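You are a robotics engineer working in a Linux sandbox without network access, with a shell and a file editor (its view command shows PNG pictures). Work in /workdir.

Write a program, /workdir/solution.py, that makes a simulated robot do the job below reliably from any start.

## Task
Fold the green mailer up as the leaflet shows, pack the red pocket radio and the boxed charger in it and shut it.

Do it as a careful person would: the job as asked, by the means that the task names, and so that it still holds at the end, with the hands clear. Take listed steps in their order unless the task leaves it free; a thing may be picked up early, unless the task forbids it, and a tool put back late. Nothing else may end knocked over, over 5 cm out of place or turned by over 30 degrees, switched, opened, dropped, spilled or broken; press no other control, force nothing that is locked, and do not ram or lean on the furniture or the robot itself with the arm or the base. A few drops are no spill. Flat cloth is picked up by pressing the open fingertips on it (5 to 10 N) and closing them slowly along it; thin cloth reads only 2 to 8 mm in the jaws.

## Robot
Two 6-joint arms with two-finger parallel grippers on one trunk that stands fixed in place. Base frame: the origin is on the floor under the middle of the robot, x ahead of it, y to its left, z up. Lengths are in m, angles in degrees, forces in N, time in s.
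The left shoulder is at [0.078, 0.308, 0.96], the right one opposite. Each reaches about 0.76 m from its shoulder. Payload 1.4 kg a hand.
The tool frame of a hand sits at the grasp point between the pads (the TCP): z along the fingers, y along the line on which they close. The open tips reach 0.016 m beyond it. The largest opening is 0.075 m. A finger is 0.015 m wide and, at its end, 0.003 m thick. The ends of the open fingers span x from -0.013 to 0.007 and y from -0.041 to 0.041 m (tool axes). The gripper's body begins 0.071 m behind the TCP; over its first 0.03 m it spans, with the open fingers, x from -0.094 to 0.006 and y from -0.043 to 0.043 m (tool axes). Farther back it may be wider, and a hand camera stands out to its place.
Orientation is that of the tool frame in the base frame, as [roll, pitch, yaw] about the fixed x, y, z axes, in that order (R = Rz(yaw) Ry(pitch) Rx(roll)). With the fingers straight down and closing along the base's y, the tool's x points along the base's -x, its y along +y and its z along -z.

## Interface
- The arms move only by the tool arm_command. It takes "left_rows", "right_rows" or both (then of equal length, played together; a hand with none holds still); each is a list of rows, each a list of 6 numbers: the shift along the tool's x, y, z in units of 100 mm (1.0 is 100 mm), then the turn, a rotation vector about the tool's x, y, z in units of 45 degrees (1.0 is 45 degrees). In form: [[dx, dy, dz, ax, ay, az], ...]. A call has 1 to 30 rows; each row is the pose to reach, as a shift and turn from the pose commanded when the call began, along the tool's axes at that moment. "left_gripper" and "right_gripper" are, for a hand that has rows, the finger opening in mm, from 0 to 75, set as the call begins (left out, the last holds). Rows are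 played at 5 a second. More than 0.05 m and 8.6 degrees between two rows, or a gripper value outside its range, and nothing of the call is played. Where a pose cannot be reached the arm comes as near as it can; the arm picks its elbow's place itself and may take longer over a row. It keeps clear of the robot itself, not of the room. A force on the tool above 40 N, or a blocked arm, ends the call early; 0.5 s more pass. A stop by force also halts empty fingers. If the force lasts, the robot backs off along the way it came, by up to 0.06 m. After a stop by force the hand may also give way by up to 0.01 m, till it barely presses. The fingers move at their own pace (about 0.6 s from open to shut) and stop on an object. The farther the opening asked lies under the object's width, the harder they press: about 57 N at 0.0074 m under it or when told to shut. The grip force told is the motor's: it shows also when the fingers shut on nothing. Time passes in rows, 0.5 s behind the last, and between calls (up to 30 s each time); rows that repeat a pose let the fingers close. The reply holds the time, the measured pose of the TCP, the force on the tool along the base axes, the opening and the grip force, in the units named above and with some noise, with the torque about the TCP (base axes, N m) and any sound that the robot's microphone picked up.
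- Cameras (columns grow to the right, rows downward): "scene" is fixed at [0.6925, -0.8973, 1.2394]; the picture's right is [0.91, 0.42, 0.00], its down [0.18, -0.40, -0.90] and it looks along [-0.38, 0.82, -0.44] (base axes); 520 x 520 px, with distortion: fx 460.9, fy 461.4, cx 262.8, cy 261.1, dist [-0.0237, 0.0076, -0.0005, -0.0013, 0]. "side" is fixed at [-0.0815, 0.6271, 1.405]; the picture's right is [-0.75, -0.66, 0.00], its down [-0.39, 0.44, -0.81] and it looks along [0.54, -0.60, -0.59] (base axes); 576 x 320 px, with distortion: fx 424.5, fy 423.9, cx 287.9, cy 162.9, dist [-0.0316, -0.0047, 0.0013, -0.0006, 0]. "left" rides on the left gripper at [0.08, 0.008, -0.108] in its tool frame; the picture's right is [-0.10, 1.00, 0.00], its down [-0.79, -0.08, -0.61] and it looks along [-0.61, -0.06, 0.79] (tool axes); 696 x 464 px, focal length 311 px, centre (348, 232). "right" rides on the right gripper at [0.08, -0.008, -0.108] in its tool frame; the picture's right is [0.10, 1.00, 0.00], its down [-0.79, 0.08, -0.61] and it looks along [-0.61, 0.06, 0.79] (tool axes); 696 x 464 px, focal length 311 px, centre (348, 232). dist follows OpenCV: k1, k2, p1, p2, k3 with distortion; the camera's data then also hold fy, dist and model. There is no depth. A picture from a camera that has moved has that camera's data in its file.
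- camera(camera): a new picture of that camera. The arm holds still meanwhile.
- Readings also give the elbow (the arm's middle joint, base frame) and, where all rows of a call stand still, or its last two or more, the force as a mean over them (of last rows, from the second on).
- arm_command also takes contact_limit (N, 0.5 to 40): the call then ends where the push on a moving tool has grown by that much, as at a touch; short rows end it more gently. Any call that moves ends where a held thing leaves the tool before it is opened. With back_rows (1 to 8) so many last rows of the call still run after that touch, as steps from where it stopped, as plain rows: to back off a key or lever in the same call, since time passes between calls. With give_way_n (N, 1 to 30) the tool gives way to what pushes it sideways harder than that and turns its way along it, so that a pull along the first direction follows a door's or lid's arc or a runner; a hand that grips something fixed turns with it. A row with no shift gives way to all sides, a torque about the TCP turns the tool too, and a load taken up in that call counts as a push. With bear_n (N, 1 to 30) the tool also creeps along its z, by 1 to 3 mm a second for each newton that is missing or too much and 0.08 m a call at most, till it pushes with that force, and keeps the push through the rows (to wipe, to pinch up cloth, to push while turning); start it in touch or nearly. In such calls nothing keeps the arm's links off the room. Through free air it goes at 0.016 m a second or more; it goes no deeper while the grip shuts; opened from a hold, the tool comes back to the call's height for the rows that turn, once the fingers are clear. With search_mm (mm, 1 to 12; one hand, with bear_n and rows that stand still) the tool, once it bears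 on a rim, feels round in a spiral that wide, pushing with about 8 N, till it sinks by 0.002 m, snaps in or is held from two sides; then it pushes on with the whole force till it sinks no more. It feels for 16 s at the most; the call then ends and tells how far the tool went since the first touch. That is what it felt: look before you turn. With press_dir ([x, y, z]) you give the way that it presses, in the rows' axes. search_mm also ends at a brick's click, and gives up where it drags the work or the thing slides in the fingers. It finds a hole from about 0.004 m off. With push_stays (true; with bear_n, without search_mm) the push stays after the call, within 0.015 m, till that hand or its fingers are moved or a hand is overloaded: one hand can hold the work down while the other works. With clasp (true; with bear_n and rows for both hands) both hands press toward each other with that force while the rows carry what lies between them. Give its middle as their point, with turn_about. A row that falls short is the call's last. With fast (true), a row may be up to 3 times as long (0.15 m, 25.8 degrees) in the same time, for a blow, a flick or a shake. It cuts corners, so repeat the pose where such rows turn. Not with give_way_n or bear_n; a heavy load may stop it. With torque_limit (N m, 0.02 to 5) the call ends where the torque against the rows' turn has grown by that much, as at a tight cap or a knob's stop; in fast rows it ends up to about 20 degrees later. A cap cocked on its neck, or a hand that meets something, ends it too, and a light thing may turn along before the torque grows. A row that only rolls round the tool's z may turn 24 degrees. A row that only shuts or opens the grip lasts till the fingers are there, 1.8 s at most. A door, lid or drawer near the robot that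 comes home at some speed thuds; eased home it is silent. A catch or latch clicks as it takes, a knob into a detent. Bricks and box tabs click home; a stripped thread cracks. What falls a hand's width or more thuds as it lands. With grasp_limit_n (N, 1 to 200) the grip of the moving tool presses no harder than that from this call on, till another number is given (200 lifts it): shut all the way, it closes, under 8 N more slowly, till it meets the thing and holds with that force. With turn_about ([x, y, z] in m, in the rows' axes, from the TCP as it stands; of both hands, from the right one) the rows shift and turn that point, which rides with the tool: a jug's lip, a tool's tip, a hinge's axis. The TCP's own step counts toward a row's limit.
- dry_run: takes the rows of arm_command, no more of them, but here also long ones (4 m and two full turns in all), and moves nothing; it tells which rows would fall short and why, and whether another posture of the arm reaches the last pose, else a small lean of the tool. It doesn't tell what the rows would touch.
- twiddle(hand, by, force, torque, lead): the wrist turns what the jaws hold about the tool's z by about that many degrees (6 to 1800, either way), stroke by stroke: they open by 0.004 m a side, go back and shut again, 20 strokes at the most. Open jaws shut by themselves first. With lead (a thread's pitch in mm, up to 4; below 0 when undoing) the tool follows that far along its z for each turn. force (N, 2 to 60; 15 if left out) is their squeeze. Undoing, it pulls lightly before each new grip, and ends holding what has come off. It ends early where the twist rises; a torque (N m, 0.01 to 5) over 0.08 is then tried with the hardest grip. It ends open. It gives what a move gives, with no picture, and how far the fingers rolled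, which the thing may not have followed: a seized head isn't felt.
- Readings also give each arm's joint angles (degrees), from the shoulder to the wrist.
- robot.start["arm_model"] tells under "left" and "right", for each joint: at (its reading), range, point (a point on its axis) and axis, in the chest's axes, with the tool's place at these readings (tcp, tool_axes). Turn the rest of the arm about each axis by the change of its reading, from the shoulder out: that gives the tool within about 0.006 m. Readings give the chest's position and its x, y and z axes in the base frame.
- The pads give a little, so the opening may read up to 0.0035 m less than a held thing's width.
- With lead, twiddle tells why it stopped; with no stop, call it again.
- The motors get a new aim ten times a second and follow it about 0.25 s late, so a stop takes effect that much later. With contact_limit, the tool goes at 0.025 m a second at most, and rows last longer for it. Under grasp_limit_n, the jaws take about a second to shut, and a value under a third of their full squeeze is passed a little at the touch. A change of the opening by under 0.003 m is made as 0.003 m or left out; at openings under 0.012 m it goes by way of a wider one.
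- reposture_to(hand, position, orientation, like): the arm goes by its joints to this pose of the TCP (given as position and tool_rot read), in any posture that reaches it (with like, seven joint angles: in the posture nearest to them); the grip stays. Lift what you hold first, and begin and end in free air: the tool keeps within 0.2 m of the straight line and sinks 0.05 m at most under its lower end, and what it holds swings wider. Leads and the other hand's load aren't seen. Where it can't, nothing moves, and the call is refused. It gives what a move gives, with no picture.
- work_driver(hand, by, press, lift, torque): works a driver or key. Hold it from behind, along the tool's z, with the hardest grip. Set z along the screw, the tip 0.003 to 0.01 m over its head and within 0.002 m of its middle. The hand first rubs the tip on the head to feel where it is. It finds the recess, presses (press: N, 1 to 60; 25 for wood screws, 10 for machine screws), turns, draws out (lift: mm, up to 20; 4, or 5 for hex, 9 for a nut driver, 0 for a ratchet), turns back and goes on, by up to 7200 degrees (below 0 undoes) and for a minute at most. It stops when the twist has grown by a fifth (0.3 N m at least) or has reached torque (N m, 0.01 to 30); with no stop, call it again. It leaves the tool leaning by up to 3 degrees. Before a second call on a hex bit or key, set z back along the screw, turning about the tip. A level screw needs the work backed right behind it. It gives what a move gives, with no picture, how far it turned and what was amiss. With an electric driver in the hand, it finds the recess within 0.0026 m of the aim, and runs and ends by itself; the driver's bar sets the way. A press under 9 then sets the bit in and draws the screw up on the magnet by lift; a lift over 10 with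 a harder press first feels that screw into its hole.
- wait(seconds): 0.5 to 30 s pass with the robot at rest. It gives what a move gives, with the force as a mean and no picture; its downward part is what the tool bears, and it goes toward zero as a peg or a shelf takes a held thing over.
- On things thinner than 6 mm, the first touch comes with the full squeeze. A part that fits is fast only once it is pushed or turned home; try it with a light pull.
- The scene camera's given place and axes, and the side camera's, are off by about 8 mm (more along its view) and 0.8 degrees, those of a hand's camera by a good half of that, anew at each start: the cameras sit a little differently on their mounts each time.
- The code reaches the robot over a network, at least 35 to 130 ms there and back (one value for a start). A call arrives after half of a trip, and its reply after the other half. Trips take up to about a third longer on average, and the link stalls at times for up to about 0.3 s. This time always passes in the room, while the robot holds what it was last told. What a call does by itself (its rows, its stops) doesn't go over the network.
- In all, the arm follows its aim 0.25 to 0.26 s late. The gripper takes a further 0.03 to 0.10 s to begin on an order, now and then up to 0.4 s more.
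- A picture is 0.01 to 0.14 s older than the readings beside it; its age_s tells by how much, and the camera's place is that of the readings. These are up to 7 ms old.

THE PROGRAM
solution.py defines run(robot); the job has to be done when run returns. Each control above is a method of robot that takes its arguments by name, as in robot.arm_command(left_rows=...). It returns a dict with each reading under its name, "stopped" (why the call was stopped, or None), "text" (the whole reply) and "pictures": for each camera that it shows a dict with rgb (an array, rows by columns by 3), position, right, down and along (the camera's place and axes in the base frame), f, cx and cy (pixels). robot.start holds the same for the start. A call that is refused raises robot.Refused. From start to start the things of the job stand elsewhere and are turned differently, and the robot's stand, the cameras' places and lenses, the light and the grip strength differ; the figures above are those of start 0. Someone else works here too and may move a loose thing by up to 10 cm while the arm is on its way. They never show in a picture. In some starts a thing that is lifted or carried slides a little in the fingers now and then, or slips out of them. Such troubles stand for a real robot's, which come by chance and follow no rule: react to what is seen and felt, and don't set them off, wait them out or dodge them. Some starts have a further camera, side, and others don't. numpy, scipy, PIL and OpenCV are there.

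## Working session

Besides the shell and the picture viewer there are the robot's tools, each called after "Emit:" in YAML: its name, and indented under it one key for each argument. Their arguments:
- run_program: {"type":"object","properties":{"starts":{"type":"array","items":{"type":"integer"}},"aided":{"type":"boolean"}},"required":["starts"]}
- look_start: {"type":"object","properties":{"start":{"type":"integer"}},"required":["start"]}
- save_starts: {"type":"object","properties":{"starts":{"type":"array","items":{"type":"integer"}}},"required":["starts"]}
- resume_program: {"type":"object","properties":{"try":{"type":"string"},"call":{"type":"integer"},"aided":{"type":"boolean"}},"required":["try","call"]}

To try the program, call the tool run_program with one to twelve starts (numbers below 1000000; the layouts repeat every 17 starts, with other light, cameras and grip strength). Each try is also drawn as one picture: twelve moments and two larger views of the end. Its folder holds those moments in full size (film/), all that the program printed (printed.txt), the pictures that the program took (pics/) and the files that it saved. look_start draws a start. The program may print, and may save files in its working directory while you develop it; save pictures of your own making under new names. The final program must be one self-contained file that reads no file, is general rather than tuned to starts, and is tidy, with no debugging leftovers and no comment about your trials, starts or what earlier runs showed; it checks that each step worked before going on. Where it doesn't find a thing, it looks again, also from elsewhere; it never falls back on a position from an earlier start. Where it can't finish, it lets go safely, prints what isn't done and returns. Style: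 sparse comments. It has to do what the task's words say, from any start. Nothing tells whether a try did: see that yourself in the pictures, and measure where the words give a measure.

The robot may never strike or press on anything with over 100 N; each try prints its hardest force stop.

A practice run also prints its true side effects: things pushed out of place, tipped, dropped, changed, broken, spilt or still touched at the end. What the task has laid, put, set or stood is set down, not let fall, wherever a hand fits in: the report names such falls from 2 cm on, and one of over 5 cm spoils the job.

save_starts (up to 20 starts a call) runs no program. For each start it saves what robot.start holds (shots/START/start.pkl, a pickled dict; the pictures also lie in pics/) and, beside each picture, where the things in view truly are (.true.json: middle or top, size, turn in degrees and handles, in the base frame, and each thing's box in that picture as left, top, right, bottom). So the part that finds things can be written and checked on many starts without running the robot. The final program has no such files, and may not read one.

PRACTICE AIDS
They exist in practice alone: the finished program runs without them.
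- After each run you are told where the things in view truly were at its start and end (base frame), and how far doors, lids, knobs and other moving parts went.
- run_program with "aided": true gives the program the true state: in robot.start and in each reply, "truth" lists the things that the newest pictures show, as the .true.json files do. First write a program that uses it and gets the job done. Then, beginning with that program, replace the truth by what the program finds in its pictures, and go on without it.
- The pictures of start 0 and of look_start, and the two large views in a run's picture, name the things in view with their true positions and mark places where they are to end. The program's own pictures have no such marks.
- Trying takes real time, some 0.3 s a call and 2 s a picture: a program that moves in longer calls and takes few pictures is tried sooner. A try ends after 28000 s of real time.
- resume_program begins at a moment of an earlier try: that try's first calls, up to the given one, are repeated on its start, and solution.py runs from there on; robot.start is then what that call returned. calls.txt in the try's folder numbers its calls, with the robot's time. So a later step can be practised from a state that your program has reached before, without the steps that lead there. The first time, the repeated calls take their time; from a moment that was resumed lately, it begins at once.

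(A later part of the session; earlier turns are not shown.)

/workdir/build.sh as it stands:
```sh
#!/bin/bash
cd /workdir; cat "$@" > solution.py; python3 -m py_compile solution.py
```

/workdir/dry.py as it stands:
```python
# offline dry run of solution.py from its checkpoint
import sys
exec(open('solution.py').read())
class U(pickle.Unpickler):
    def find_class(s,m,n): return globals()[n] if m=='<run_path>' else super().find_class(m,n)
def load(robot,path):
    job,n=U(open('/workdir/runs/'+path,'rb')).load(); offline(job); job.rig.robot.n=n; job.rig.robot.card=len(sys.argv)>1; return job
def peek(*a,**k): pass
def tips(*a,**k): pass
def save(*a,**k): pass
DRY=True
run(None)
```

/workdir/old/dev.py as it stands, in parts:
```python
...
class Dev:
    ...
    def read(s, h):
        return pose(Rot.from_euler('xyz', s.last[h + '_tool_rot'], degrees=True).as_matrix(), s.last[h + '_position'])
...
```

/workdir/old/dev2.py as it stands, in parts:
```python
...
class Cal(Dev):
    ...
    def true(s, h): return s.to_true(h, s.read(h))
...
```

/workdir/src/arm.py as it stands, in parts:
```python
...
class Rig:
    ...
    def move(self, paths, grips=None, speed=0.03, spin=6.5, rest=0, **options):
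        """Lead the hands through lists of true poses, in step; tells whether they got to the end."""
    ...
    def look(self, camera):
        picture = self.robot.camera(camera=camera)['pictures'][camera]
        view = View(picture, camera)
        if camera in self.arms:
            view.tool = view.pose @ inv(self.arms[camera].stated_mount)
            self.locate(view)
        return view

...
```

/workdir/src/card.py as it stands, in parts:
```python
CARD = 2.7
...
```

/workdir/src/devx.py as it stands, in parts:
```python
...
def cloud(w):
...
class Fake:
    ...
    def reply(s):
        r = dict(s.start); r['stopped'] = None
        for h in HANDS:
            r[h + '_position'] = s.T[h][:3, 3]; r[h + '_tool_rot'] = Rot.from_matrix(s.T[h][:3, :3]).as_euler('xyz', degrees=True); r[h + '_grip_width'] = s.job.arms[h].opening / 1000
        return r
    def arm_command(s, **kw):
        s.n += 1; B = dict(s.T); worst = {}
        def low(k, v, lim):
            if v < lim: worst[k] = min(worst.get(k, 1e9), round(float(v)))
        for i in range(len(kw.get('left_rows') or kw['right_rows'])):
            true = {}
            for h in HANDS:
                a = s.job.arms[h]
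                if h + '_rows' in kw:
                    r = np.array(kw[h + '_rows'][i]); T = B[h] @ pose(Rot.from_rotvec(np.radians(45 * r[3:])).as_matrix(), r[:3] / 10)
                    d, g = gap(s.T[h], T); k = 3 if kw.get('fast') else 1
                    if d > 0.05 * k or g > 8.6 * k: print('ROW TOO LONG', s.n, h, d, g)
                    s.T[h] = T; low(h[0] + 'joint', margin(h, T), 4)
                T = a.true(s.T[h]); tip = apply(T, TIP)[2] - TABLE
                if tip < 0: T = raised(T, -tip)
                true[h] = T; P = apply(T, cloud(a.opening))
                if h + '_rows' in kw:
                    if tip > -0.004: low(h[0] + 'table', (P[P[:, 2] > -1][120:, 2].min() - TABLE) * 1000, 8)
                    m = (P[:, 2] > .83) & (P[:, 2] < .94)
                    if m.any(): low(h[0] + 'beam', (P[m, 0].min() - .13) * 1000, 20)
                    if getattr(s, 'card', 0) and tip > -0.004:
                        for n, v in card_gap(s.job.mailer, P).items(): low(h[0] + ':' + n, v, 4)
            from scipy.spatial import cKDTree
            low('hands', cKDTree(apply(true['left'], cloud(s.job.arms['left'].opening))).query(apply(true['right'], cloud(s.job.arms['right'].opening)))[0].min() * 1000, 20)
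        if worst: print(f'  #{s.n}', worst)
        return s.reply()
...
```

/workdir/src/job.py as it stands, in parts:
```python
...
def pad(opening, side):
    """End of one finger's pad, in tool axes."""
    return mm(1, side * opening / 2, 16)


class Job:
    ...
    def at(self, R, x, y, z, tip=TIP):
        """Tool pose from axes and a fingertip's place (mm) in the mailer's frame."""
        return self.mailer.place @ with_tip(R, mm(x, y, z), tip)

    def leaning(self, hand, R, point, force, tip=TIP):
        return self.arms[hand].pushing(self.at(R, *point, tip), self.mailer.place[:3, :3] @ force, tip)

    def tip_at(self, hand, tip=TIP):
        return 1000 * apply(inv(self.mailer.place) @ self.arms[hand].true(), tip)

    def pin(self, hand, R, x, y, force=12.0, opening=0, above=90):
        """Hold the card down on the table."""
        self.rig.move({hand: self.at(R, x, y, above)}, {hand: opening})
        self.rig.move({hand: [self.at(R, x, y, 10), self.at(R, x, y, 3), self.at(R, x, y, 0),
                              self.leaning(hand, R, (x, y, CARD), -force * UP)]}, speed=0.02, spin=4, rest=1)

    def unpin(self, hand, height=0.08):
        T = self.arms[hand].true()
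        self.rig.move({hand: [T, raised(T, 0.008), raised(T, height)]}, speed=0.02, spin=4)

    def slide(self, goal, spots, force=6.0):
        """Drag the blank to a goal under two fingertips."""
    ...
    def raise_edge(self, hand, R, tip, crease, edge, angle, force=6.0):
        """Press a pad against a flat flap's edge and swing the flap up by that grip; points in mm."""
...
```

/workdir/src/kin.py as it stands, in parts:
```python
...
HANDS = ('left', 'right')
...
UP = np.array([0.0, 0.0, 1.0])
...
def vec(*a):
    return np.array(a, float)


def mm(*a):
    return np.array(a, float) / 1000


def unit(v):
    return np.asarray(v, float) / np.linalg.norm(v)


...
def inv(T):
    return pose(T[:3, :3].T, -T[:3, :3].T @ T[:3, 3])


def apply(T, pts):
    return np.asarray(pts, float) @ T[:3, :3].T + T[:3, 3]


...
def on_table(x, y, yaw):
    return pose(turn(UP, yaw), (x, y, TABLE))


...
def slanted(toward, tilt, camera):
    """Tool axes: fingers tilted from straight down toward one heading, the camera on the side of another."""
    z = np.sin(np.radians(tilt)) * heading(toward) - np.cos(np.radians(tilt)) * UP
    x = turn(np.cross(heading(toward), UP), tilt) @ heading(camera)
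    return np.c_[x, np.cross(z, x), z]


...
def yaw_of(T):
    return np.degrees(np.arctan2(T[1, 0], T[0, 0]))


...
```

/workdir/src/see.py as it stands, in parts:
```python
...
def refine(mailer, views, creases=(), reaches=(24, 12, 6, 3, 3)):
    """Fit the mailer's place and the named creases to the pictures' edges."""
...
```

```bash
cd /workdir && python3 -c "
import json
for t in json.load(open('shots/13/pics/000_scene.true.json'))['things']: print(t)
" | cut -c1-520; cat old/dev2.py | head -120
```

```text
{'name': 'green mailer', 'centre': [0.395, -0.043, 0.741], 'size': [0.186, 0.103, 0.003], 'yaw': 150.0, 'tilt': 0, 'foot_top_z': [0.74, 0.743], 'box': [162, 241, 265, 274]}
{'name': 'red pocket radio', 'centre': [0.375, -0.462, 0.749], 'size': [0.098, 0.056, 0.018], 'yaw': -123.0, 'tilt': 0, 'foot_top_z': [0.74, 0.758], 'box': [169, 175, 200, 195]}
{'name': 'green mailer inside', 'top': [0.393, -0.046, 0.743], 'size': [0.142, 0.076], 'yaw': 150.0}
{'name': 'boxed charger', 'centre': [0.438, 0.331, 0.748], 'size': [0.075, 0.048, 0.017], 'yaw': -108.0, 'tilt': 0, 'foot_top_z': [0.74, 0.757], 'box': [230, 353, 266, 397]}
{'name': 'green mailer right front ear', 'centre': [0.338, 0.082, 0.741], 'handles': [[0.321, 0.088, 0.741]], 'moves': 'turns', 'axis': [0.51, 0.86, 0.0], 'pivot': [0.359, 0.073, 0.741], 'now': -0.0, 'shut_open': [90.0, 0.0], 'box': [246, 274, 276, 291]}
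{'name': 'green mailer right wall top', 'centre': [0.261, 0.035, 0.741], 'moves': 'turns', 'axis': [0.51, 0.86, 0.0], 'pivot': [0.264, 0.034, 0.741], 'now': -0.0, 'shut_open': [90.0, 0.0], 'box': [285, 253, 296, 278]}
{'name': 'green mailer right outer wall', 'centre': [0.289, 0.019, 0.741], 'moves': 'turns', 'axis': [0.51, 0.86, 0.0], 'pivot': [0.315, 0.004, 0.741], 'now': -0.0, 'shut_open': [90.0, 0.0], 'box': [254, 250, 293, 278]}
{'name': 'green mailer right inner wall', 'centre': [0.234, 0.051, 0.741], 'handles': [[0.216, 0.062, 0.741]], 'moves': 'turns', 'axis': [0.51, 0.86, 0.0], 'pivot': [0.259, 0.037, 0.741], 'now': -0.0, 'shut_open': [90.0, 0.0], 'box': [287, 254, 323, 280]}
{'name': 'green mailer front wall', 'centre': [0.436, 0.026, 0.741], 'moves': 'turns', 'axis': [0.86, -0.51, 0.0], 'pivot': [0.421, 0.002, 0.741], 'now': 0.0, 'shut_open': [90.0, 0.0], 'box': [152, 264, 253, 290]}
{'name': 'green mailer right back ear', 'centre': [0.258, -0.054, 0.741], 'handles': [[0.245, -0.042, 0.741]], 'moves': 'turns', 'axis': [0.51, 0.86, 0.0], 'pivot': [0.276, -0.067, 0.741], 'now': 0.0, 'shut_open': [90.0, 0.0], 'box': [264, 238, 289, 251]}
{'name': 'green mailer lid', 'centre': [0.314, -0.18, 0.741], 'moves': 'turns', 'axis': [-0.86, 0.51, 0.0], 'pivot': [0.34, -0.137, 0.741], 'now': -0.0, 'shut_open': [90.0, 0.0], 'box': [194, 213, 275, 237]}
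{'name': 'green mailer back wall', 'centre': [0.354, -0.112, 0.741], 'moves': 'turns', 'axis': [-0.86, 0.51, 0.0], 'pivot': [0.369, -0.087, 0.741], 'now': -0.0, 'shut_open': [90.0, 0.0], 'box': [182, 230, 269, 250]}
{'name': 'green mailer right lid wing', 'centre': [0.225, -0.129, 0.741], 'handles': [[0.203, -0.127, 0.741]], 'moves': 'turns', 'axis': [0.51, 0.86, 0.0], 'pivot': [0.244, -0.138, 0.741], 'now': 0.0, 'shut_open': [90.0, 0.0], 'box': [266, 220, 293, 238]}
{'name': 'green mailer tuck flap', 'centre': [0.276, -0.245, 0.741], 'handles': [[0.267, -0.26, 0.741]], 'moves': 'turns', 'axis': [-0.86, 0.51, 0.0], 'pivot': [0.289, -0.223, 0.741], 'now': -0.0, 'shut_open': [90.0, 0.0], 'box': [210, 206, 275, 219]}
{'name': 'green mailer left lid wing', 'centre': [0.403, -0.233, 0.741], 'handles': [[0.415, -0.252, 0.741]], 'moves': 'turns', 'axis': [-0.51, -0.86, 0.0], 'pivot': [0.386, -0.22, 0.741], 'now': 0.0, 'shut_open': [90.0, 0.0], 'box': [180, 214, 205, 231]}
{'name': 'green mailer left back ear', 'centre': [0.452, -0.168, 0.741], 'handles': [[0.469, -0.173, 0.741]], 'moves': 'turns', 'axis': [-0.51, -0.86, 0.0], 'pivot': [0.431, -0.158, 0.741], 'now': 0.0, 'shut_open': [90.0, 0.0], 'box': [162, 230, 190, 241]}
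def se3(x): return pose(Rot.from_rotvec(np.radians(x[:3])).as_matrix(), np.asarray(x[3:]) / 1000)
CAL = {3: {'left': ([-1.7,-0.49,0.06,3.48,1.5,4.45],[-0.13,0.2,-2.05,1.98,3.26,-0.42],[0,.04,.07,.58,.37,.04]),
           'right': ([-0.98,0.49,-0.07,-0.06,-2.06,0.09],[0.1,-0.22,0.17,0.48,-0.53,-0.16],[0,.01,-.03,.21,.46,.02])},
       2: {'left': ([-0.99,-0.67,1.09,-1.56,-1.62,-2.43],[-0.04,-0.39,-0.33,0.75,0.61,-0.23],[0,.07,-.06,.42,.31,.07]),
           'right': ([-0.48,-0.08,-0.07,-2.34,-1.49,-0.39],[0.06,-0.6,0,0.05,-0.28,0.48],[0,.05,.03,.58,.45,.19])}}
def torques(h,q):
    T,lines=forward(h,q)
    ms=[(0.8,(lines[1][0]+lines[2][0])/2,1),(0.4,lines[2][0],1),(0.6,(lines[2][0]+lines[3][0])/2,2),(0.4,lines[3][0],2),(0.4,lines[4][0],3),(0.9,apply(T,vec(-0.04,0,-0.09)),5)]
    return np.array([sum(np.cross(p-lines[j][0],[0,0,-9.8*m])@lines[j][1] for m,p,k in ms if k>=j) for j in range(6)])
class Cal(Dev):
    """works in true coordinates"""
    def __init__(s, robot, start):
        s.cal = CAL[start]; super().__init__(robot); s.want = {h: s.true(h) for h in HANDS}
    def to_true(s, h, T):
        dq, b, sag = s.cal[h]; q = inverse(h, T)
        return se3(b) @ forward(h, q + dq + sag * torques(h, q))[0]
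    def to_cmd(s, h, T):
        dq, b, sag = s.cal[h]; q = inverse(h, inv(se3(b)) @ T)
        if q is None: raise ValueError(f'too far {h} {T[:3,3]}')
        return forward(h, q - dq - sag * torques(h, q))[0]
    def true(s, h): return s.to_true(h, s.read(h))
    def mv(s, left=None, right=None, **kw):
        a = {}
        for h, p in (('left', left), ('right', right)):
            if p is not None:
                p = [p] if isinstance(p, np.ndarray) else list(p)
                a[h] = [s.to_cmd(h, T) for T in p]
        quiet = kw.pop('quiet', False)
        r = s.go(**a, **kw, quiet=True)
        for h in a: s.want[h] = s.to_true(h, s.cmd[h])
        if not quiet:
            for h in a or HANDS:
                Mi = inv(s.M0); pt = s.pt[h]
                p = apply(Mi @ s.true(h), pt) * 1000; w = apply(Mi @ s.want[h], pt) * 1000
                F = Mi[:3, :3] @ np.array(r.get(h + '_mean force', r[h + '_force']))
                print(f"#{s.n} {h[0]}", p.round(1), 'lag', (w - p).round(1), 'F', F.round(1), 'w', round(r[h + '_grip_width'] * 1000, 1), (r['stopped'] or '')[:60], *[l for l in r['text'].split('\n') if 'sound' in l or 'hear' in l])
        return r
    pt = {h: vec(-0.003, 0, 0.016) for h in HANDS}
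    def at(s, h, R, x, y, z):
        """R in mailer frame, point in mm"""
        R = s.M0[:3, :3] @ R
        return pose(R, apply(s.M0, vec(x, y, z) / 1000) - R @ s.pt[h])
    def push(s, h, T, F):
        """true-frame aim that makes the tip at T press with F (mailer frame)"""
        F = s.M0[:3, :3] @ np.asarray(F, float); b = se3(s.cal[h][1])
        q = inverse(h, inv(b) @ T); T0, lines = forward(h, q); p = apply(T0, s.pt[h])
        tau = np.array([np.cross(a, p - c) @ F for c, a in lines])
        return b @ forward(h, q + tau * GIVE)[0]
GIVE = np.degrees(1 / vec(78, 78, 78, 15, 15, 15)) + vec(.05, .05, .05, .45, .45, .1)
def tipM(d, h): return apply(inv(d.M0) @ d.true(h), d.pt[h]) * 1000
def catch(d, h, R, p, u, f=5.5):
    """p: edge point (mm), u: push direction"""
    p = vec(*p); u = unit(u); a = p - 5 * u
    P = lambda q, fu, fz: d.push(h, d.at(h, R, *q), fu * u + fz * UP)
    d.mv(**{h: P(a + 30 * UP, 0, 0)}, quiet=True)
    d.mv(**{h: [P(a + 4 * UP, 0, 0), P(a, 0, -1.5)]}, hold=2, quiet=True)
    z = tipM(d, h)[2]
    for fu in (1.5, 2.5, 3.5, 4.5, f):
        q = tipM(d, h); q[2] = z
        d.mv(**{h: P(q + 1.0 * u, fu, -2.0)}, hold=1, step=0.004, quiet=fu<f)
    return tipM(d, h)
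```

```bash
cd /workdir && cat mont.py; python3 - <<'E'
from PIL import Image
im=Image.open('runs/018_start13/film.png'); print(im.size)
E
grep -l leaflet runs/*/pics/*.true.json | head -3; ls runs/002_start0/pics | head -40
```

```text
import sys
from PIL import Image, ImageDraw
def mont(files,out,cols=2,scale=1.0,labels=None):
    ims=[Image.open(f).convert('RGB') if isinstance(f,str) else f for f in files]
    ims=[i.resize((int(i.width*scale),int(i.height*scale)),Image.LANCZOS) for i in ims]
    w=max(i.width for i in ims);h=max(i.height for i in ims)
    W=Image.new('RGB',(cols*w,-(-len(ims)//cols)*h))
    for k,i in enumerate(ims):
        W.paste(i,((k%cols)*w,(k//cols)*h))
        l=labels[k] if labels else (files[k].split('/')[-1] if isinstance(files[k],str) else '')
        ImageDraw.Draw(W).text(((k%cols)*w+3,(k//cols)*h+3),l,fill=(255,255,0))
    W.save(out)
if __name__=='__main__':
    mont(sys.argv[3:],'tmp/m.png',int(sys.argv[1]),float(sys.argv[2]))
(1280, 1000)
000_left.json
000_left.png
000_right.json
000_right.png
000_scene.json
000_scene.png
000_side.json
000_side.png
002_left.json
002_left.png
004_left.json
004_left.png
008_right.json
008_right.png
011_right.json
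011_right.png
012_scene.json
012_scene.png
014_right.json
014_right.png
015_side.json
015_side.pnggrep: runs/*/pics/*.true.json: No such file or directory
```

```bash
cd /workdir && python3 mont.py 2 1.0 runs/002_start0/pics/002_left.png runs/002_start0/pics/004_left.png runs/002_start0/pics/008_right.png runs/002_start0/pics/011_right.png
```

```text
(no output)
```

View /workdir/tmp/m.png

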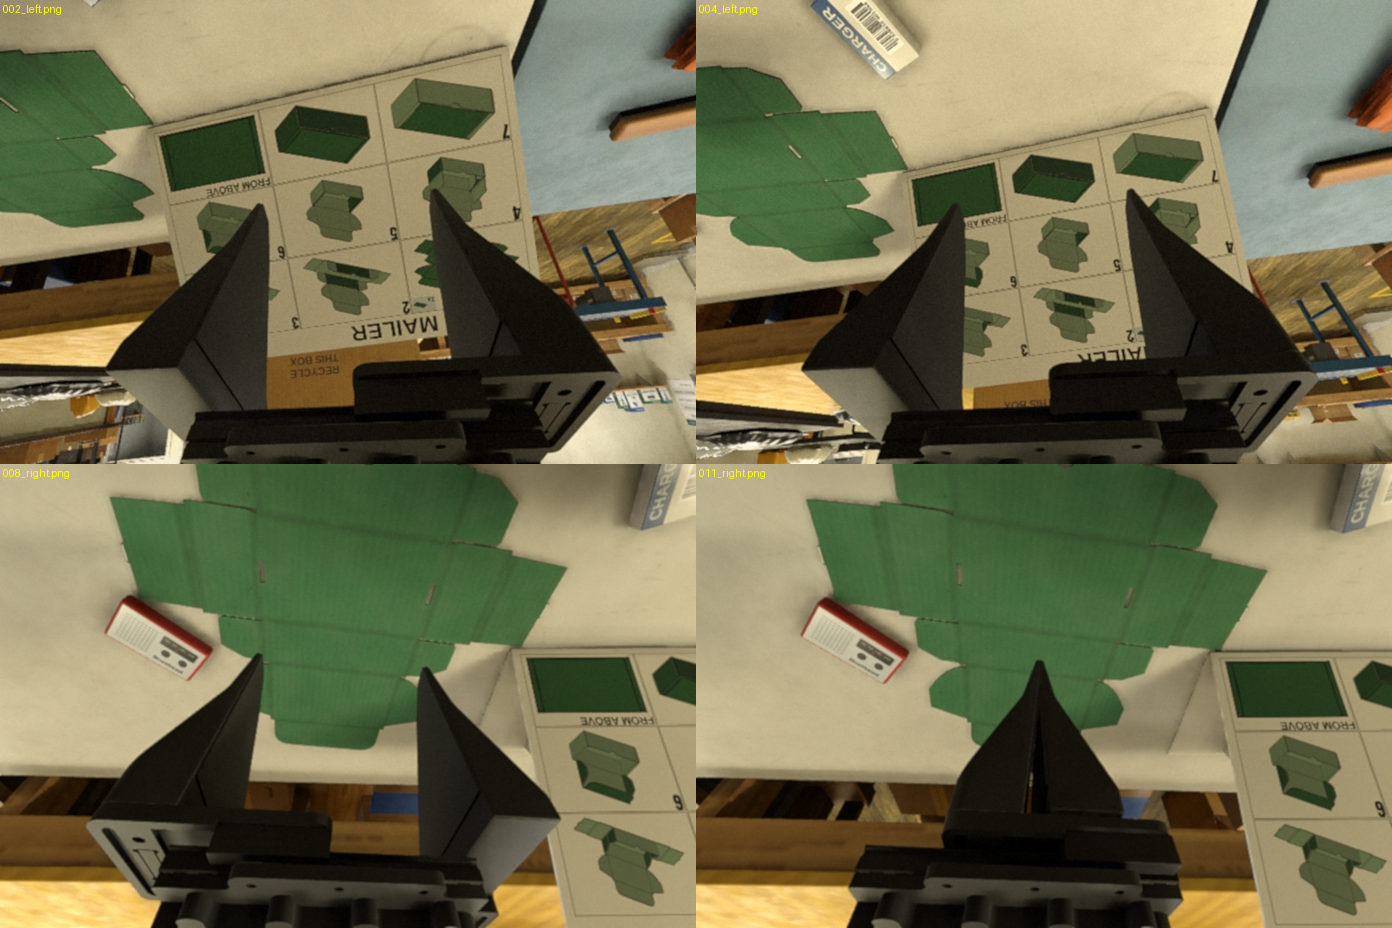

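```bash
cd /workdir && cat > src/x2.py <<'E'
def run(robot):
    job = load(robot, '017_start13/ck_A.pkl'); rig = job.rig
    goal = on_table(0.375, -0.02, 180)
    for k in range(2):
        job.slide(goal, {'left': mm(20, -70, CARD), 'right': mm(-20, 130, CARD)})
        peek(rig, 'slid')
        if 'DRY' not in globals():
            job.mailer, n = refine(job.mailer, [rig.look(h) for h in HANDS], reaches=(60, 40, 24, 12, 6, 3, 3))
            print('blank', job.mailer.place[:2, 3] * 1000, round(yaw_of(job.mailer.place), 1), n)
    save(job, 'A')
    R = slanted(-90, 15, 0); tip = pad(30, np.sign(R[1, 1]))
    rig.move({'right': job.at(R, 0, 285, 80)}, {'right': 30})
    job.pin('left', slanted(90, 35, 0), 0, 150)
    job.raise_edge('right', R, tip, vec(0, 209.3, 0), vec(0, 260.3, 0), 40); tips(job, 'arc', 'right', tip)
    peek(rig, 'lifted', 'right')
    T = job.arms['right'].true()
    rig.move({'right': [T, job.at(R, 0, 275, 45, tip)]}); peek(rig, 'off', 'right')
    job.unpin('left'); save(job, 'tuck')
E
./build.sh src/{kin,card,arm,see,calib,job,devx,x2}.py && python3 dry.py
```

```text
  #79 {'hands': 5}
```

```bash
cd /workdir && sed -i 's/^def peek(\*a,\*\*k): pass/def peek(rig,tag="",*a,**k): print("  #%d"%rig.robot.n,tag)/; s/^def save(\*a,\*\*k): pass/def save(job,tag): print("  #%d save"%job.rig.robot.n,tag)/' dry.py && python3 dry.py
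```

```text
  #62 slid
  #67 slid
  #67 save A
  #79 {'hands': 5}
  #79 lifted
  #80 off
  #81 save tuck
```

```bash
cd /workdir && python3 - <<'E'
import re
s=open('src/devx.py').read()
s=s.replace("""            low('hands', cKDTree(apply(true['left'], cloud(s.job.arms['left'].opening))).query(apply(true['right'], cloud(s.job.arms['right'].opening)))[0].min() * 1000, 20)
""","""            cl, cr = cloud(s.job.arms['left'].opening), cloud(s.job.arms['right'].opening)
            dd, ii = cKDTree(apply(true['left'], cl)).query(apply(true['right'], cr)); j = dd.argmin()
            if dd[j] * 1000 < min(20, worst.get('hands', 99)): worst['where'] = ((cl[ii[j]] * 1000).round().tolist(), (cr[j] * 1000).round().tolist())
            low('hands', dd[j] * 1000, 20)
""")
open('src/devx.py','w').write(s)
E
./build.sh src/{kin,card,arm,see,calib,job,devx,x2}.py && python3 dry.py
```

```text
  #62 slid
  #67 slid
  #67 save A
  #79 {'where': ([-94.0, -43.0, -71.0], [-85.0, 41.0, -65.0]), 'hands': 5}
  #79 lifted
  #80 off
  #81 save tuck
```

Emit:
resume_program:
  try: "017_start13"
  call: 57
  aided: true

```text
start 13: the program ran to its end; ended at 172 s after 32 calls; force stops 0; side effects: none; picture: runs/019_start13/film.png
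truly, at the start (base frame, m): green mailer middle [0.395, -0.043, 0.741], turned 150.0 degrees; red pocket radio middle [0.375, -0.462, 0.749], turned -123.0 degrees; green mailer inside top [0.393, -0.046, 0.743], turned 150.0 degrees; boxed charger middle [0.438, 0.331, 0.748], turned -108.0 degrees; green mailer right front ear middle [0.338, 0.082, 0.741], turned to -0.0 degrees (shut 90.0, open 0.0); green mailer right wall top middle [0.261, 0.035, 0.741], turned to -0.0 degrees (shut 90.0, open 0.0); green mailer right outer wall middle [0.289, 0.019, 0.741], turned to -0.0 degrees (shut 90.0, open 0.0); green mailer right inner wall middle [0.234, 0.051, 0.741], turned to -0.0 degrees (shut 90.0, open 0.0); green mailer front wall middle [0.436, 0.026, 0.741], turned to 0.0 degrees (shut 90.0, open 0.0); green mailer right back ear middle [0.258, -0.054, 0.741], turned to 0.0 degrees (shut 90.0, open 0.0); green mailer lid middle [0.314, -0.18, 0.741], turned to -0.0 degrees (shut 90.0, open 0.0); green mailer back wall middle [0.354, -0.112, 0.741], turned to -0.0 degrees (shut 90.0, open 0.0); green mailer right lid wing middle [0.225, -0.129, 0.741], turned to 0.0 degrees (shut 90.0, open 0.0); green mailer tuck flap middle [0.276, -0.245, 0.741], turned to -0.0 degrees (shut 90.0, open 0.0); green mailer left lid wing middle [0.403, -0.233, 0.741], turned to 0.0 degrees (shut 90.0, open 0.0); green mailer left back ear middle [0.452, -0.168, 0.741], turned to 0.0 degrees (shut 90.0, open 0.0)
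truly, at the end (base frame, m): green mailer middle [0.38, -0.019, 0.742], turned 176.0 degrees; red pocket radio middle [0.375, -0.462, 0.749], turned -123.0 degrees; green mailer inside top [0.38, -0.023, 0.743], turned 176.0 degrees; boxed charger middle [0.438, 0.331, 0.748], turned -108.0 degrees; green mailer tuck flap middle [0.362, -0.253, 0.742], turned to 0.0 degrees (shut 90.0, open 0.0); green mailer lid middle [0.368, -0.178, 0.741], turned to 0.0 degrees (shut 90.0, open 0.0); green mailer back wall middle [0.374, -0.1, 0.742], turned to -0.0 degrees (shut 90.0, open 0.0); green mailer right lid wing middle [0.265, -0.171, 0.742], turned to 0.1 degrees (shut 90.0, open 0.0); green mailer left lid wing middle [0.471, -0.187, 0.742], turned to 0.1 degrees (shut 90.0, open 0.0); green mailer right back ear middle [0.262, -0.09, 0.742], turned to 0.1 degrees (shut 90.0, open 0.0); green mailer left back ear middle [0.486, -0.107, 0.742], turned to 0.1 degrees (shut 90.0, open 0.0); green mailer right outer wall middle [0.258, -0.01, 0.742], turned to 0.0 degrees (shut 90.0, open 0.0); green mailer left outer wall middle [0.502, -0.029, 0.742], turned to 0.0 degrees (shut 90.0, open 0.0); green mailer right wall top middle [0.226, -0.007, 0.742], turned to -0.0 degrees (shut 90.0, open 0.0); green mailer left wall top middle [0.535, -0.031, 0.742], turned to -0.0 degrees (shut 90.0, open 0.0); green mailer front wall middle [0.386, 0.061, 0.742], turned to 0.0 degrees (shut 90.0, open 0.0)
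truly, parts that move: green mailer right front ear turns from 90 (shut) to 0 (open) degrees: -0 at the start, -0 to -0 on the way, 0 at the end; green mailer right wall top turns from 90 (shut) to 0 (open) degrees: -0 at the start, -0 to -0 on the way, -0 at the end; green mailer right outer wall turns from 90 (shut) to 0 (open) degrees: -0 at the start, -0 to -0 on the way, 0 at the end; green mailer right inner wall turns from 90 (shut) to 0 (open) degrees: -0 at the start, -0 to -0 on the way, -0 at the end; green mailer front wall turns from 90 (shut) to 0 (open) degrees: 0 at the start, 0 to 0 on the way, 0 at the end; green mailer right back ear turns from 90 (shut) to 0 (open) degrees: 0 at the start, 0 to 0.1 on the way, 0.1 at the end; green mailer lid turns from 90 (shut) to 0 (open) degrees: -0 at the start, -0 to -0 on the way, 0 at the end; green mailer back wall turns from 90 (shut) to 0 (open) degrees: -0 at the start, -0 to -0 on the way, -0 at the end
  #63 slid M[0.384, -0.017, 0.742] y173.0 t0
blank [384.7 -15.4] 173.8 366
  #71 slid M[0.38, -0.019, 0.742] y176.0 t0
blank [381.1 -18.1] 176.1 385
CK A call 73
  #79 catch r [  1.8 268.4   1.6] lag [ 1.9 -6.4 -2.5] F [-0.6  1.5  1.6] w 30
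  #80 catch r [  3.6 259.3   1.8] lag [ 0.3 -2.8 -2. ] F [0.7 1.3 1.1] w 30
  #81 catch r [  3.5 257.7   1.8] lag [  1.9 -14.7  -1.2] F [-1.6  5.   1. ] w 30
  #82 catch r [  3.6 257.5   1.6] lag [  1.8 -20.   -0.1] F [-0.9  5.9  3.2] w 30
  #83 catch r [  3.2 257.6   1.6] lag [  2.3 -22.3   0.2] F [-1.5  6.3  1.5] w 30
  #84 catch r [  3.2 257.7   1.6] lag [  2.  -22.3   0.2] F [-0.4  5.9  1.1] w 30
  #85 arc r [  5.  230.7  31.4] lag [ 0.2 -3.4  0.4] F [ 0.7  1.7 -0.1] w 30
  #86 lifted M[0.38, -0.019, 0.742] y176.0 t0
  #88 off M[0.38, -0.019, 0.742] y176.0 t0
CK tuck call 89
```

```bash
cd /workdir && ls runs/019_start13/pics runs/019_start13/film; tail -32 runs/019_start13/calls.txt | cut -c1-150; python3 mont.py 2 1.0 runs/019_start13/pics/086_right.png runs/019_start13/pics/088_right.png
```

```text
runs/019_start13/film:
00_126s.png
01_134s.png
02_134s.png
03_140s.png
04_150s.png
05_150s.png
06_150s.png
07_150s.png
08_159s.png
09_169s.png
10_169s.png
11_172s.png

runs/019_start13/pics:
086_scene.json
086_scene.png
087_left.json
087_left.png
088_right.json
088_right.png
095_scene.json
095_scene.png
096_left.json
096_left.png
097_right.json
097_right.png
112_right.json
112_right.png
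114_right.json
114_right.png
58 131.6 s arm_command
59 134.0 s arm_command
60 136.8 s arm_command
61 138.0 s arm_command
62 140.4 s arm_command
63 140.4 s camera
64 140.5 s camera
65 140.6 s camera
66 141.6 s arm_command
67 144.0 s arm_command
68 146.6 s arm_command
69 147.8 s arm_command
70 150.1 s arm_command
71 150.2 s camera
72 150.3 s camera
73 150.4 s camera
74 152.3 s arm_command
75 154.5 s arm_command
76 157.7 s arm_command
77 158.7 s arm_command
78 160.1 s arm_command
79 161.3 s arm_command
80 162.5 s arm_command
81 163.9 s arm_command
82 165.1 s arm_command
83 166.1 s arm_command
84 167.0 s arm_command
85 168.6 s arm_command
86 168.7 s camera
87 169.9 s arm_command
88 170.0 s camera
89 172.4 s arm_commandTraceback (most recent call last):
  File "/workdir/mont.py", line 14, in <module>
    mont(sys.argv[3:],'tmp/m.png',int(sys.argv[1]),float(sys.argv[2]))
    ~~~~^^^^^^^^^^^^^^^^^^^^^^^^^^^^^^^^^^^^^^^^^^^^^^^^^^^^^^^^^^^^^^
  File "/workdir/mont.py", line 4, in mont
    ims=[Image.open(f).convert('RGB') if isinstance(f,str) else f for f in files]
         ~~~~~~~~~~^^^
    fp = builtins.open(filename, "rb")
FileNotFoundError: [Errno 2] No such file or directory: 'runs/019_start13/pics/086_right.png'
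```

View /workdir/tmp/m.png

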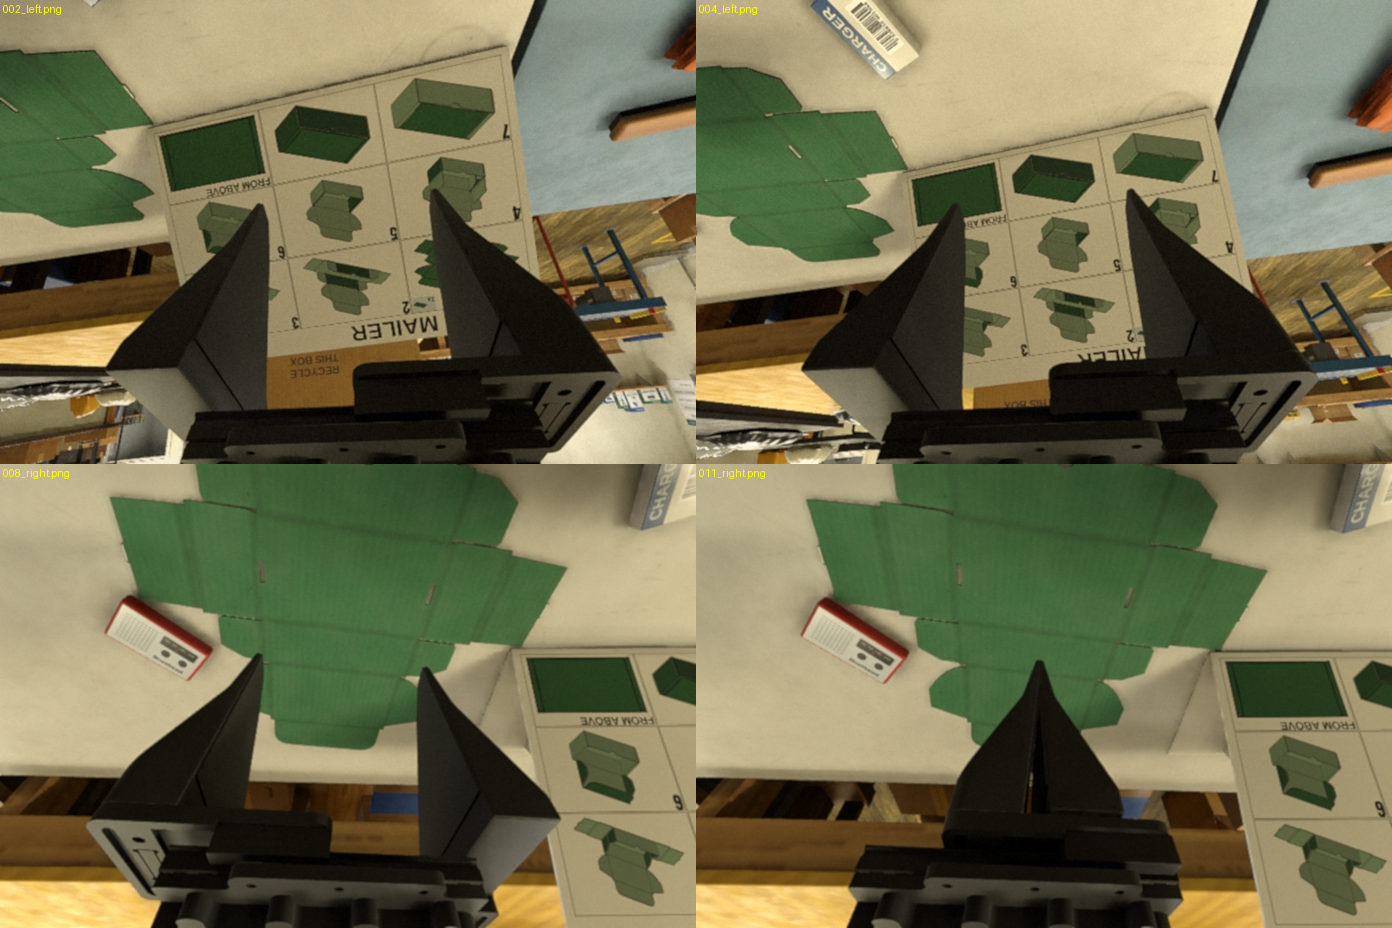

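```bash
cd /workdir && python3 mont.py 2 0.8 runs/019_start13/pics/112_right.png runs/019_start13/film/09_169s.png
```

```text
(no output)
```

View /workdir/tmp/m.png

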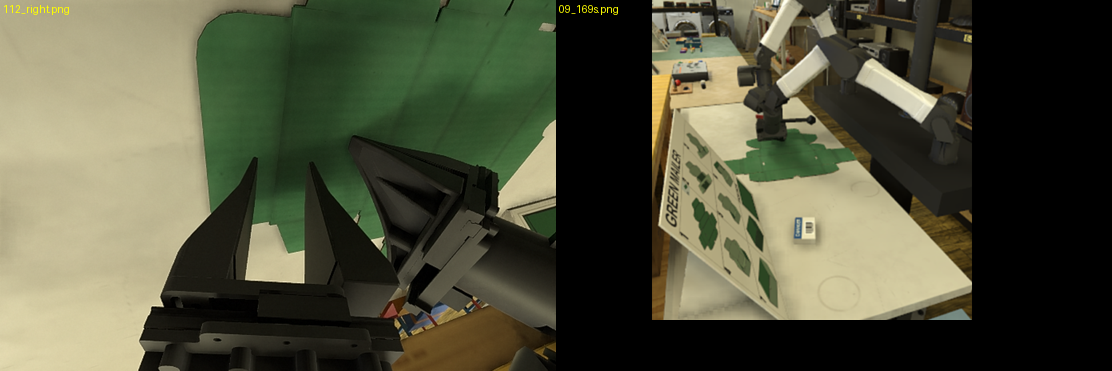

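```bash
cd /workdir && cat > src/x2.py <<'E'
def trial(job, hand, toward, cam, crease, edge, name, tilt, opening, force, angles, down=2.0, rise=1.5, side=-1):
    rig = job.rig
    R = slanted(toward, tilt, cam); inward = unit(crease - edge)
    tip = pad(opening, -np.sign(R[:, 1] @ inward)) if opening else mm(1, 3 * np.sign(R[:, 1] @ inward), 16)
    press = lambda point, push: job.leaning(hand, R, point, push, tip)
    start = edge - 7 * inward
    rig.move({hand: press(start + 15 * UP, 0 * UP)}, {hand: opening}, rest=2)
    rig.move({hand: [press(start + 5 * UP, 0 * UP), press(start, -1.5 * UP)]}, speed=0.015, rest=1)
    floor = job.tip_at(hand, tip)[2]
    for push in [2.0, 3.2] + list(np.linspace(4.4, force, 3)):
        here = job.tip_at(hand, tip); here[2] = floor
        rig.move({hand: press(here + inward, push * inward - down * UP)}, speed=0.005, rest=1)
    tips(job, f't{tilt} o{opening} f{force}', hand, tip)
    here = job.tip_at(hand, tip); reach = (crease - here) @ inward; o = []
    for a in np.radians(angles):
        out, up = UP * np.sin(a) - inward * np.cos(a), UP * np.cos(a) + inward * np.sin(a)
        rig.move({hand: press(here + reach * (inward + out), rise * up - force * out)})
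        rig.look(hand); p = job.tip_at(hand, tip); ang = rig.robot.truth[name]['now']
        o.append(f'{p[2]-floor:.1f}mm/{ang:.1f}')
        if (p - here) @ inward > 8: break
    print('    ', *o)
    T = job.arms[hand].true()
    rig.move({hand: [T, press(start + 15 * UP, 0 * UP)]})
def run(robot):
    job = load(robot, '019_start13/ck_A.pkl'); rig = job.rig
    rig.move({'right': job.at(slanted(-90, 15, 0), 0, 285, 80)}, {'right': 30})
    job.pin('left', slanted(90, 35, 0), 0, 150)
    for tilt, opening, force in ((15, 30, 6), (5, 60, 6), (5, 60, 10), (15, 30, 10), (12, 0, 8), (0, 0, 8), (25, 0, 8)):
        trial(job, 'right', -90, 0, vec(0, 209.3, 0), vec(0, 260.3, 0), 'tuck flap', tilt, opening, force, (0, 3, 6))
E
./build.sh src/{kin,card,arm,see,calib,job,devx,x2}.py
```

```text
(no output)
```

Emit:
resume_program:
  try: "019_start13"
  call: 73
  aided: true

```text
start 13: the program ran to its end; ended at 245 s after 101 calls; force stops 0; side effects: order box lid is still touched; picture: runs/020_start13/film.png
truly, at the start (base frame, m): green mailer middle [0.395, -0.043, 0.741], turned 150.0 degrees; red pocket radio middle [0.375, -0.462, 0.749], turned -123.0 degrees; green mailer inside top [0.393, -0.046, 0.743], turned 150.0 degrees; boxed charger middle [0.438, 0.331, 0.748], turned -108.0 degrees; green mailer right front ear middle [0.338, 0.082, 0.741], turned to -0.0 degrees (shut 90.0, open 0.0); green mailer right wall top middle [0.261, 0.035, 0.741], turned to -0.0 degrees (shut 90.0, open 0.0); green mailer right outer wall middle [0.289, 0.019, 0.741], turned to -0.0 degrees (shut 90.0, open 0.0); green mailer right inner wall middle [0.234, 0.051, 0.741], turned to -0.0 degrees (shut 90.0, open 0.0); green mailer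 front wall middle [0.436, 0.026, 0.741], turned to 0.0 degrees (shut 90.0, open 0.0); green mailer right back ear middle [0.258, -0.054, 0.741], turned to 0.0 degrees (shut 90.0, open 0.0); green mailer lid middle [0.314, -0.18, 0.741], turned to -0.0 degrees (shut 90.0, open 0.0); green mailer back wall middle [0.354, -0.112, 0.741], turned to -0.0 degrees (shut 90.0, open 0.0); green mailer right lid wing middle [0.225, -0.129, 0.741], turned to 0.0 degrees (shut 90.0, open 0.0); green mailer tuck flap middle [0.276, -0.245, 0.741], turned to -0.0 degrees (shut 90.0, open 0.0); green mailer left lid wing middle [0.403, -0.233, 0.741], turned to 0.0 degrees (shut 90.0, open 0.0); green mailer left back ear middle [0.452, -0.168, 0.741], turned to 0.0 degrees (shut 90.0, open 0.0)
truly, at the end (base frame, m): green mailer middle [0.381, -0.017, 0.742], turned 176.0 degrees; red pocket radio middle [0.375, -0.462, 0.749], turned -123.0 degrees; green mailer inside top [0.38, -0.021, 0.743], turned 176.0 degrees; boxed charger middle [0.438, 0.331, 0.748], turned -108.0 degrees; green mailer lid middle [0.368, -0.176, 0.741], turned to 0.0 degrees (shut 90.0, open 0.0); green mailer tuck flap middle [0.363, -0.251, 0.742], turned to 1.0 degrees (shut 90.0, open 0.0); green mailer back wall middle [0.374, -0.097, 0.742], turned to -0.0 degrees (shut 90.0, open 0.0); green mailer left lid wing middle [0.471, -0.184, 0.742], turned to 0.1 degrees (shut 90.0, open 0.0); green mailer right lid wing middle [0.266, -0.168, 0.742], turned to 0.1 degrees (shut 90.0, open 0.0); green mailer left back ear middle [0.487, -0.104, 0.742], turned to 0.1 degrees (shut 90.0, open 0.0); green mailer right back ear middle [0.262, -0.087, 0.742], turned to 0.1 degrees (shut 90.0, open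 0.0); green mailer left outer wall middle [0.503, -0.026, 0.742], turned to 0.0 degrees (shut 90.0, open 0.0); green mailer right outer wall middle [0.258, -0.008, 0.742], turned to 0.0 degrees (shut 90.0, open 0.0); green mailer left wall top middle [0.535, -0.029, 0.742], turned to -0.0 degrees (shut 90.0, open 0.0); green mailer right wall top middle [0.226, -0.005, 0.742], turned to -0.0 degrees (shut 90.0, open 0.0); green mailer front wall middle [0.387, 0.063, 0.742], turned to 0.0 degrees (shut 90.0, open 0.0)
truly, parts that move: green mailer right front ear turns from 90 (shut) to 0 (open) degrees: -0 at the start, -0 to -0 on the way, 0 at the end; green mailer right wall top turns from 90 (shut) to 0 (open) degrees: -0 at the start, -0 to -0 on the way, -0 at the end; green mailer right outer wall turns from 90 (shut) to 0 (open) degrees: -0 at the start, -0 to -0 on the way, 0 at the end; green mailer right inner wall turns from 90 (shut) to 0 (open) degrees: -0 at the start, -0 to -0 on the way, -0 at the end; green mailer front wall turns from 90 (shut) to 0 (open) degrees: 0 at the start, 0 to 0 on the way, 0 at the end; green mailer right back ear turns from 90 (shut) to 0 (open) degrees: 0 at the start, 0 to 0.1 on the way, 0.1 at the end; green mailer lid turns from 90 (shut) to 0 (open) degrees: -0 at the start, -0 to -0 on the way, 0 at the end; green mailer back wall turns from 90 (shut) to 0 (open) degrees: -0 at the start, -0 to -0 on the way, -0 at the end
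  #83 t15 o30 f6 r [  2.7 257.6   1.6] lag [  2.2 -21.6   0.2] F [3.2 4.  3. ] w 30
     2.1mm/1.5 3.4mm/3.1 5.8mm/5.6
  #97 t5 o60 f6 r [  2.6 257.4   0.8] lag [ -2.3 -25.   -1.8] F [1.3 6.7 0.9] w 61
     2.1mm/2.6 3.2mm/3.9 4.9mm/6.0
  #111 t5 o60 f10 r [  0.2 255.8   0.4] lag [ -3.7 -40.7  -0.1] F [ 2.  11.1  0.5] w 61
     1.9mm/2.2 3.7mm/4.1 4.4mm/5.0
  #125 t15 o30 f10 r [  0.5 255.1   1.7] lag [  2.8 -36.    3.3] F [1.4 9.1 2.6] w 31
     1.2mm/1.0 3.6mm/3.7 4.0mm/4.1
  #139 t12 o0 f8 r [  3.4 254.4   1.9] lag [  2.6 -28.5   2.1] F [-0.9  7.9  2.1] w 0
     2.7mm/2.3 3.3mm/3.3 5.0mm/4.7
  #153 t0 o0 f8 r [  0.9 254.4   0.6] lag [ -2.  -31.6  -0.2] F [0.6 8.9 2.7] w 0
     2.4mm/2.6 3.0mm/3.6 5.4mm/6.1
  #167 t25 o0 f8 r [  5.  254.4   3.2] lag [  6.2 -25.2   3.7] F [0.6 8.1 3. ] w 0
     2.4mm/2.0 2.8mm/2.7 4.1mm/4.0
```

```bash
cd /workdir && python3 - <<'E'
s=open('src/x2.py').read()
s=s.replace("""o.append(f'{p[2]-floor:.1f}mm/{ang:.1f}')""","""F = (inv(job.mailer.place)[:3, :3] @ np.array(rig.reply[hand + '_force'])); o.append(f'{p[2]-floor:.1f}mm/{ang:.1f}/{1000*apply(inv(job.mailer.place)@job.arms[hand].true(job.arms[hand].wanted),tip)[2]-p[2]:.1f}')""")
s=s.replace("if (p - here) @ inward > 8: break","if a > 0.1 and ang < 0.3 * np.degrees(a): break")
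s=s.replace("((15, 30, 6), (5, 60, 6), (5, 60, 10), (15, 30, 10), (12, 0, 8), (0, 0, 8), (25, 0, 8))","((15, 30, 6), (5, 60, 10))")
s=s.replace("(0, 3, 6))","(3, 6, 8, 10, 12, 15, 18, 22, 26, 30, 35, 40))\n        if rig.robot.truth['tuck flap']['now'] > 20: break\n    peek(rig, 'off', 'right'); save(job, 'tuck')")
open('src/x2.py','w').write(s)
E
./build.sh src/{kin,card,arm,see,calib,job,devx,x2}.py
```

```text
(no output)
```

Emit:
resume_program:
  try: "019_start13"
  call: 73
  aided: true

```text
start 13: the program ran to its end; ended at 194 s after 56 calls; force stops 0; side effects: order box lid is still touched; picture: runs/021_start13/film.png
truly, at the start (base frame, m): green mailer middle [0.395, -0.043, 0.741], turned 150.0 degrees; red pocket radio middle [0.375, -0.462, 0.749], turned -123.0 degrees; green mailer inside top [0.393, -0.046, 0.743], turned 150.0 degrees; boxed charger middle [0.438, 0.331, 0.748], turned -108.0 degrees; green mailer right front ear middle [0.338, 0.082, 0.741], turned to -0.0 degrees (shut 90.0, open 0.0); green mailer right wall top middle [0.261, 0.035, 0.741], turned to -0.0 degrees (shut 90.0, open 0.0); green mailer right outer wall middle [0.289, 0.019, 0.741], turned to -0.0 degrees (shut 90.0, open 0.0); green mailer right inner wall middle [0.234, 0.051, 0.741], turned to -0.0 degrees (shut 90.0, open 0.0); green mailer front wall middle [0.436, 0.026, 0.741], turned to 0.0 degrees (shut 90.0, open 0.0); green mailer right back ear middle [0.258, -0.054, 0.741], turned to 0.0 degrees (shut 90.0, open 0.0); green mailer lid middle [0.314, -0.18, 0.741], turned to -0.0 degrees (shut 90.0, open 0.0); green mailer back wall middle [0.354, -0.112, 0.741], turned to -0.0 degrees (shut 90.0, open 0.0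); green mailer right lid wing middle [0.225, -0.129, 0.741], turned to 0.0 degrees (shut 90.0, open 0.0); green mailer tuck flap middle [0.276, -0.245, 0.741], turned to -0.0 degrees (shut 90.0, open 0.0); green mailer left lid wing middle [0.403, -0.233, 0.741], turned to 0.0 degrees (shut 90.0, open 0.0); green mailer left back ear middle [0.452, -0.168, 0.741], turned to 0.0 degrees (shut 90.0, open 0.0)
truly, at the end (base frame, m): green mailer middle [0.381, -0.016, 0.742], turned 176.0 degrees; red pocket radio middle [0.375, -0.462, 0.749], turned -123.0 degrees; green mailer inside top [0.381, -0.02, 0.743], turned 176.0 degrees; boxed charger middle [0.438, 0.331, 0.748], turned -108.0 degrees; green mailer lid middle [0.369, -0.175, 0.741], turned to 0.0 degrees (shut 90.0, open 0.0); green mailer tuck flap middle [0.363, -0.25, 0.744], turned to 5.9 degrees (shut 90.0, open 0.0); green mailer back wall middle [0.375, -0.097, 0.741], turned to -0.0 degrees (shut 90.0, open 0.0); green mailer left lid wing middle [0.471, -0.183, 0.742], turned to 0.1 degrees (shut 90.0, open 0.0); green mailer right lid wing middle [0.266, -0.168, 0.742], turned to 0.1 degrees (shut 90.0, open 0.0); green mailer left back ear middle [0.487, -0.104, 0.742], turned to 0.1 degrees (shut 90.0, open 0.0); green mailer right back ear middle [0.263, -0.086, 0.742], turned to 0.1 degrees (shut 90.0, open 0.0); green mailer left outer wall middle [0.503, -0.026, 0.742], turned to 0.0 degrees (shut 90.0, open 0.0); green mailer right outer wall middle [0.259, -0.007, 0.742], turned to 0.0 degrees (shut 90.0, open 0.0); green mailer left wall top middle [0.535, -0.028, 0.742], turned to -0.0 degrees (shut 90.0, open 0.0); green mailer right wall top middle [0.226, -0.004, 0.742], turned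 to -0.0 degrees (shut 90.0, open 0.0); green mailer front wall middle [0.387, 0.064, 0.742], turned to 0.0 degrees (shut 90.0, open 0.0)
truly, parts that move: green mailer right front ear turns from 90 (shut) to 0 (open) degrees: -0 at the start, -0 to -0 on the way, 0 at the end; green mailer right wall top turns from 90 (shut) to 0 (open) degrees: -0 at the start, -0 to -0 on the way, -0 at the end; green mailer right outer wall turns from 90 (shut) to 0 (open) degrees: -0 at the start, -0 to -0 on the way, 0 at the end; green mailer right inner wall turns from 90 (shut) to 0 (open) degrees: -0 at the start, -0 to -0 on the way, -0 at the end; green mailer front wall turns from 90 (shut) to 0 (open) degrees: 0 at the start, 0 to 0 on the way, 0 at the end; green mailer right back ear turns from 90 (shut) to 0 (open) degrees: 0 at the start, 0 to 0.1 on the way, 0.1 at the end; green mailer lid turns from 90 (shut) to 0 (open) degrees: -0 at the start, -0 to -0 on the way, 0 at the end; green mailer back wall turns from 90 (shut) to 0 (open) degrees: -0 at the start, -0 to -0 on the way, -0 at the end
  #83 t15 o30 f6 r [  3.9 257.4   1.6] lag [  1.6 -21.5   0.2] F [0.  5.4 1.8] w 30
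     4.2mm/3.4/4.5 6.1mm/5.7/4.6 7.1mm/6.7/5.0 8.0mm/7.9/5.4 9.0mm/8.9/5.7 14.0mm/0.0/2.7
  #103 t5 o60 f10 r [  2.1 254.6   1.1] lag [ -4.  -38.9  -0.5] F [ 0.8  8.7 -0.6] w 61
     3.8mm/3.9/3.3 5.4mm/5.7/3.2 6.3mm/6.6/3.4 7.8mm/8.1/2.9 8.4mm/9.0/3.3 9.2mm/9.8/4.0 10.9mm/11.8/3.7 12.9mm/15.0/3.6 13.9mm/15.3/4.3 15.1mm/16.4/4.7 17.6mm/19.6/4.1 21.2mm/23.8/2.2
  #129 off M[0.381, -0.016, 0.742] y176.0 t0 tf=6
CK tuck call 129
```

```bash
cd /workdir && tail -32 runs/012_start3/printed.txt | cut -c1-170; echo; tail -12 runs/011_start3/printed.txt | cut -c1-170
```

```text
    off M[0.427, 0.02, 0.742] y-82.0 t0 rfe=43.4
    10s M[0.427, 0.02, 0.742] y-82.0 t0 rfe=43.4
#41 r [ 74.6 -75.8  30.4] lag [-2.1 -0.2 -1. ] F [ 1.  -1.5  1.3] w 0.0 
    arc120 M[0.427, 0.02, 0.742] y-82.0 t0 rfe=116.9
    off M[0.427, 0.02, 0.742] y-82.0 t0 rfe=60.8
    10s M[0.427, 0.02, 0.742] y-82.0 t0 rfe=60.8
#47 r [ 61.2 -74.1  19.4] lag [-1.5 -1.9 -2.8] F [ 1.5 -0.2  1.6] w 0.0 
    arc150 M[0.427, 0.02, 0.742] y-82.0 t0 rfe=146.7
    off M[0.427, 0.02, 0.742] y-82.0 t0 rfe=77.7
    10s M[0.427, 0.02, 0.742] y-82.0 t0 rfe=77.7
    40s M[0.427, 0.02, 0.742] y-82.0 t0 rfe=77.7
    40s M[0.427, 0.02, 0.742] y-82.0 t0 rfe=77.7
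```

```bash
cd /workdir && grep -E "^#|arc" runs/012_start3/printed.txt | cut -c1-130 | head -24
```

```text
(no output)
```

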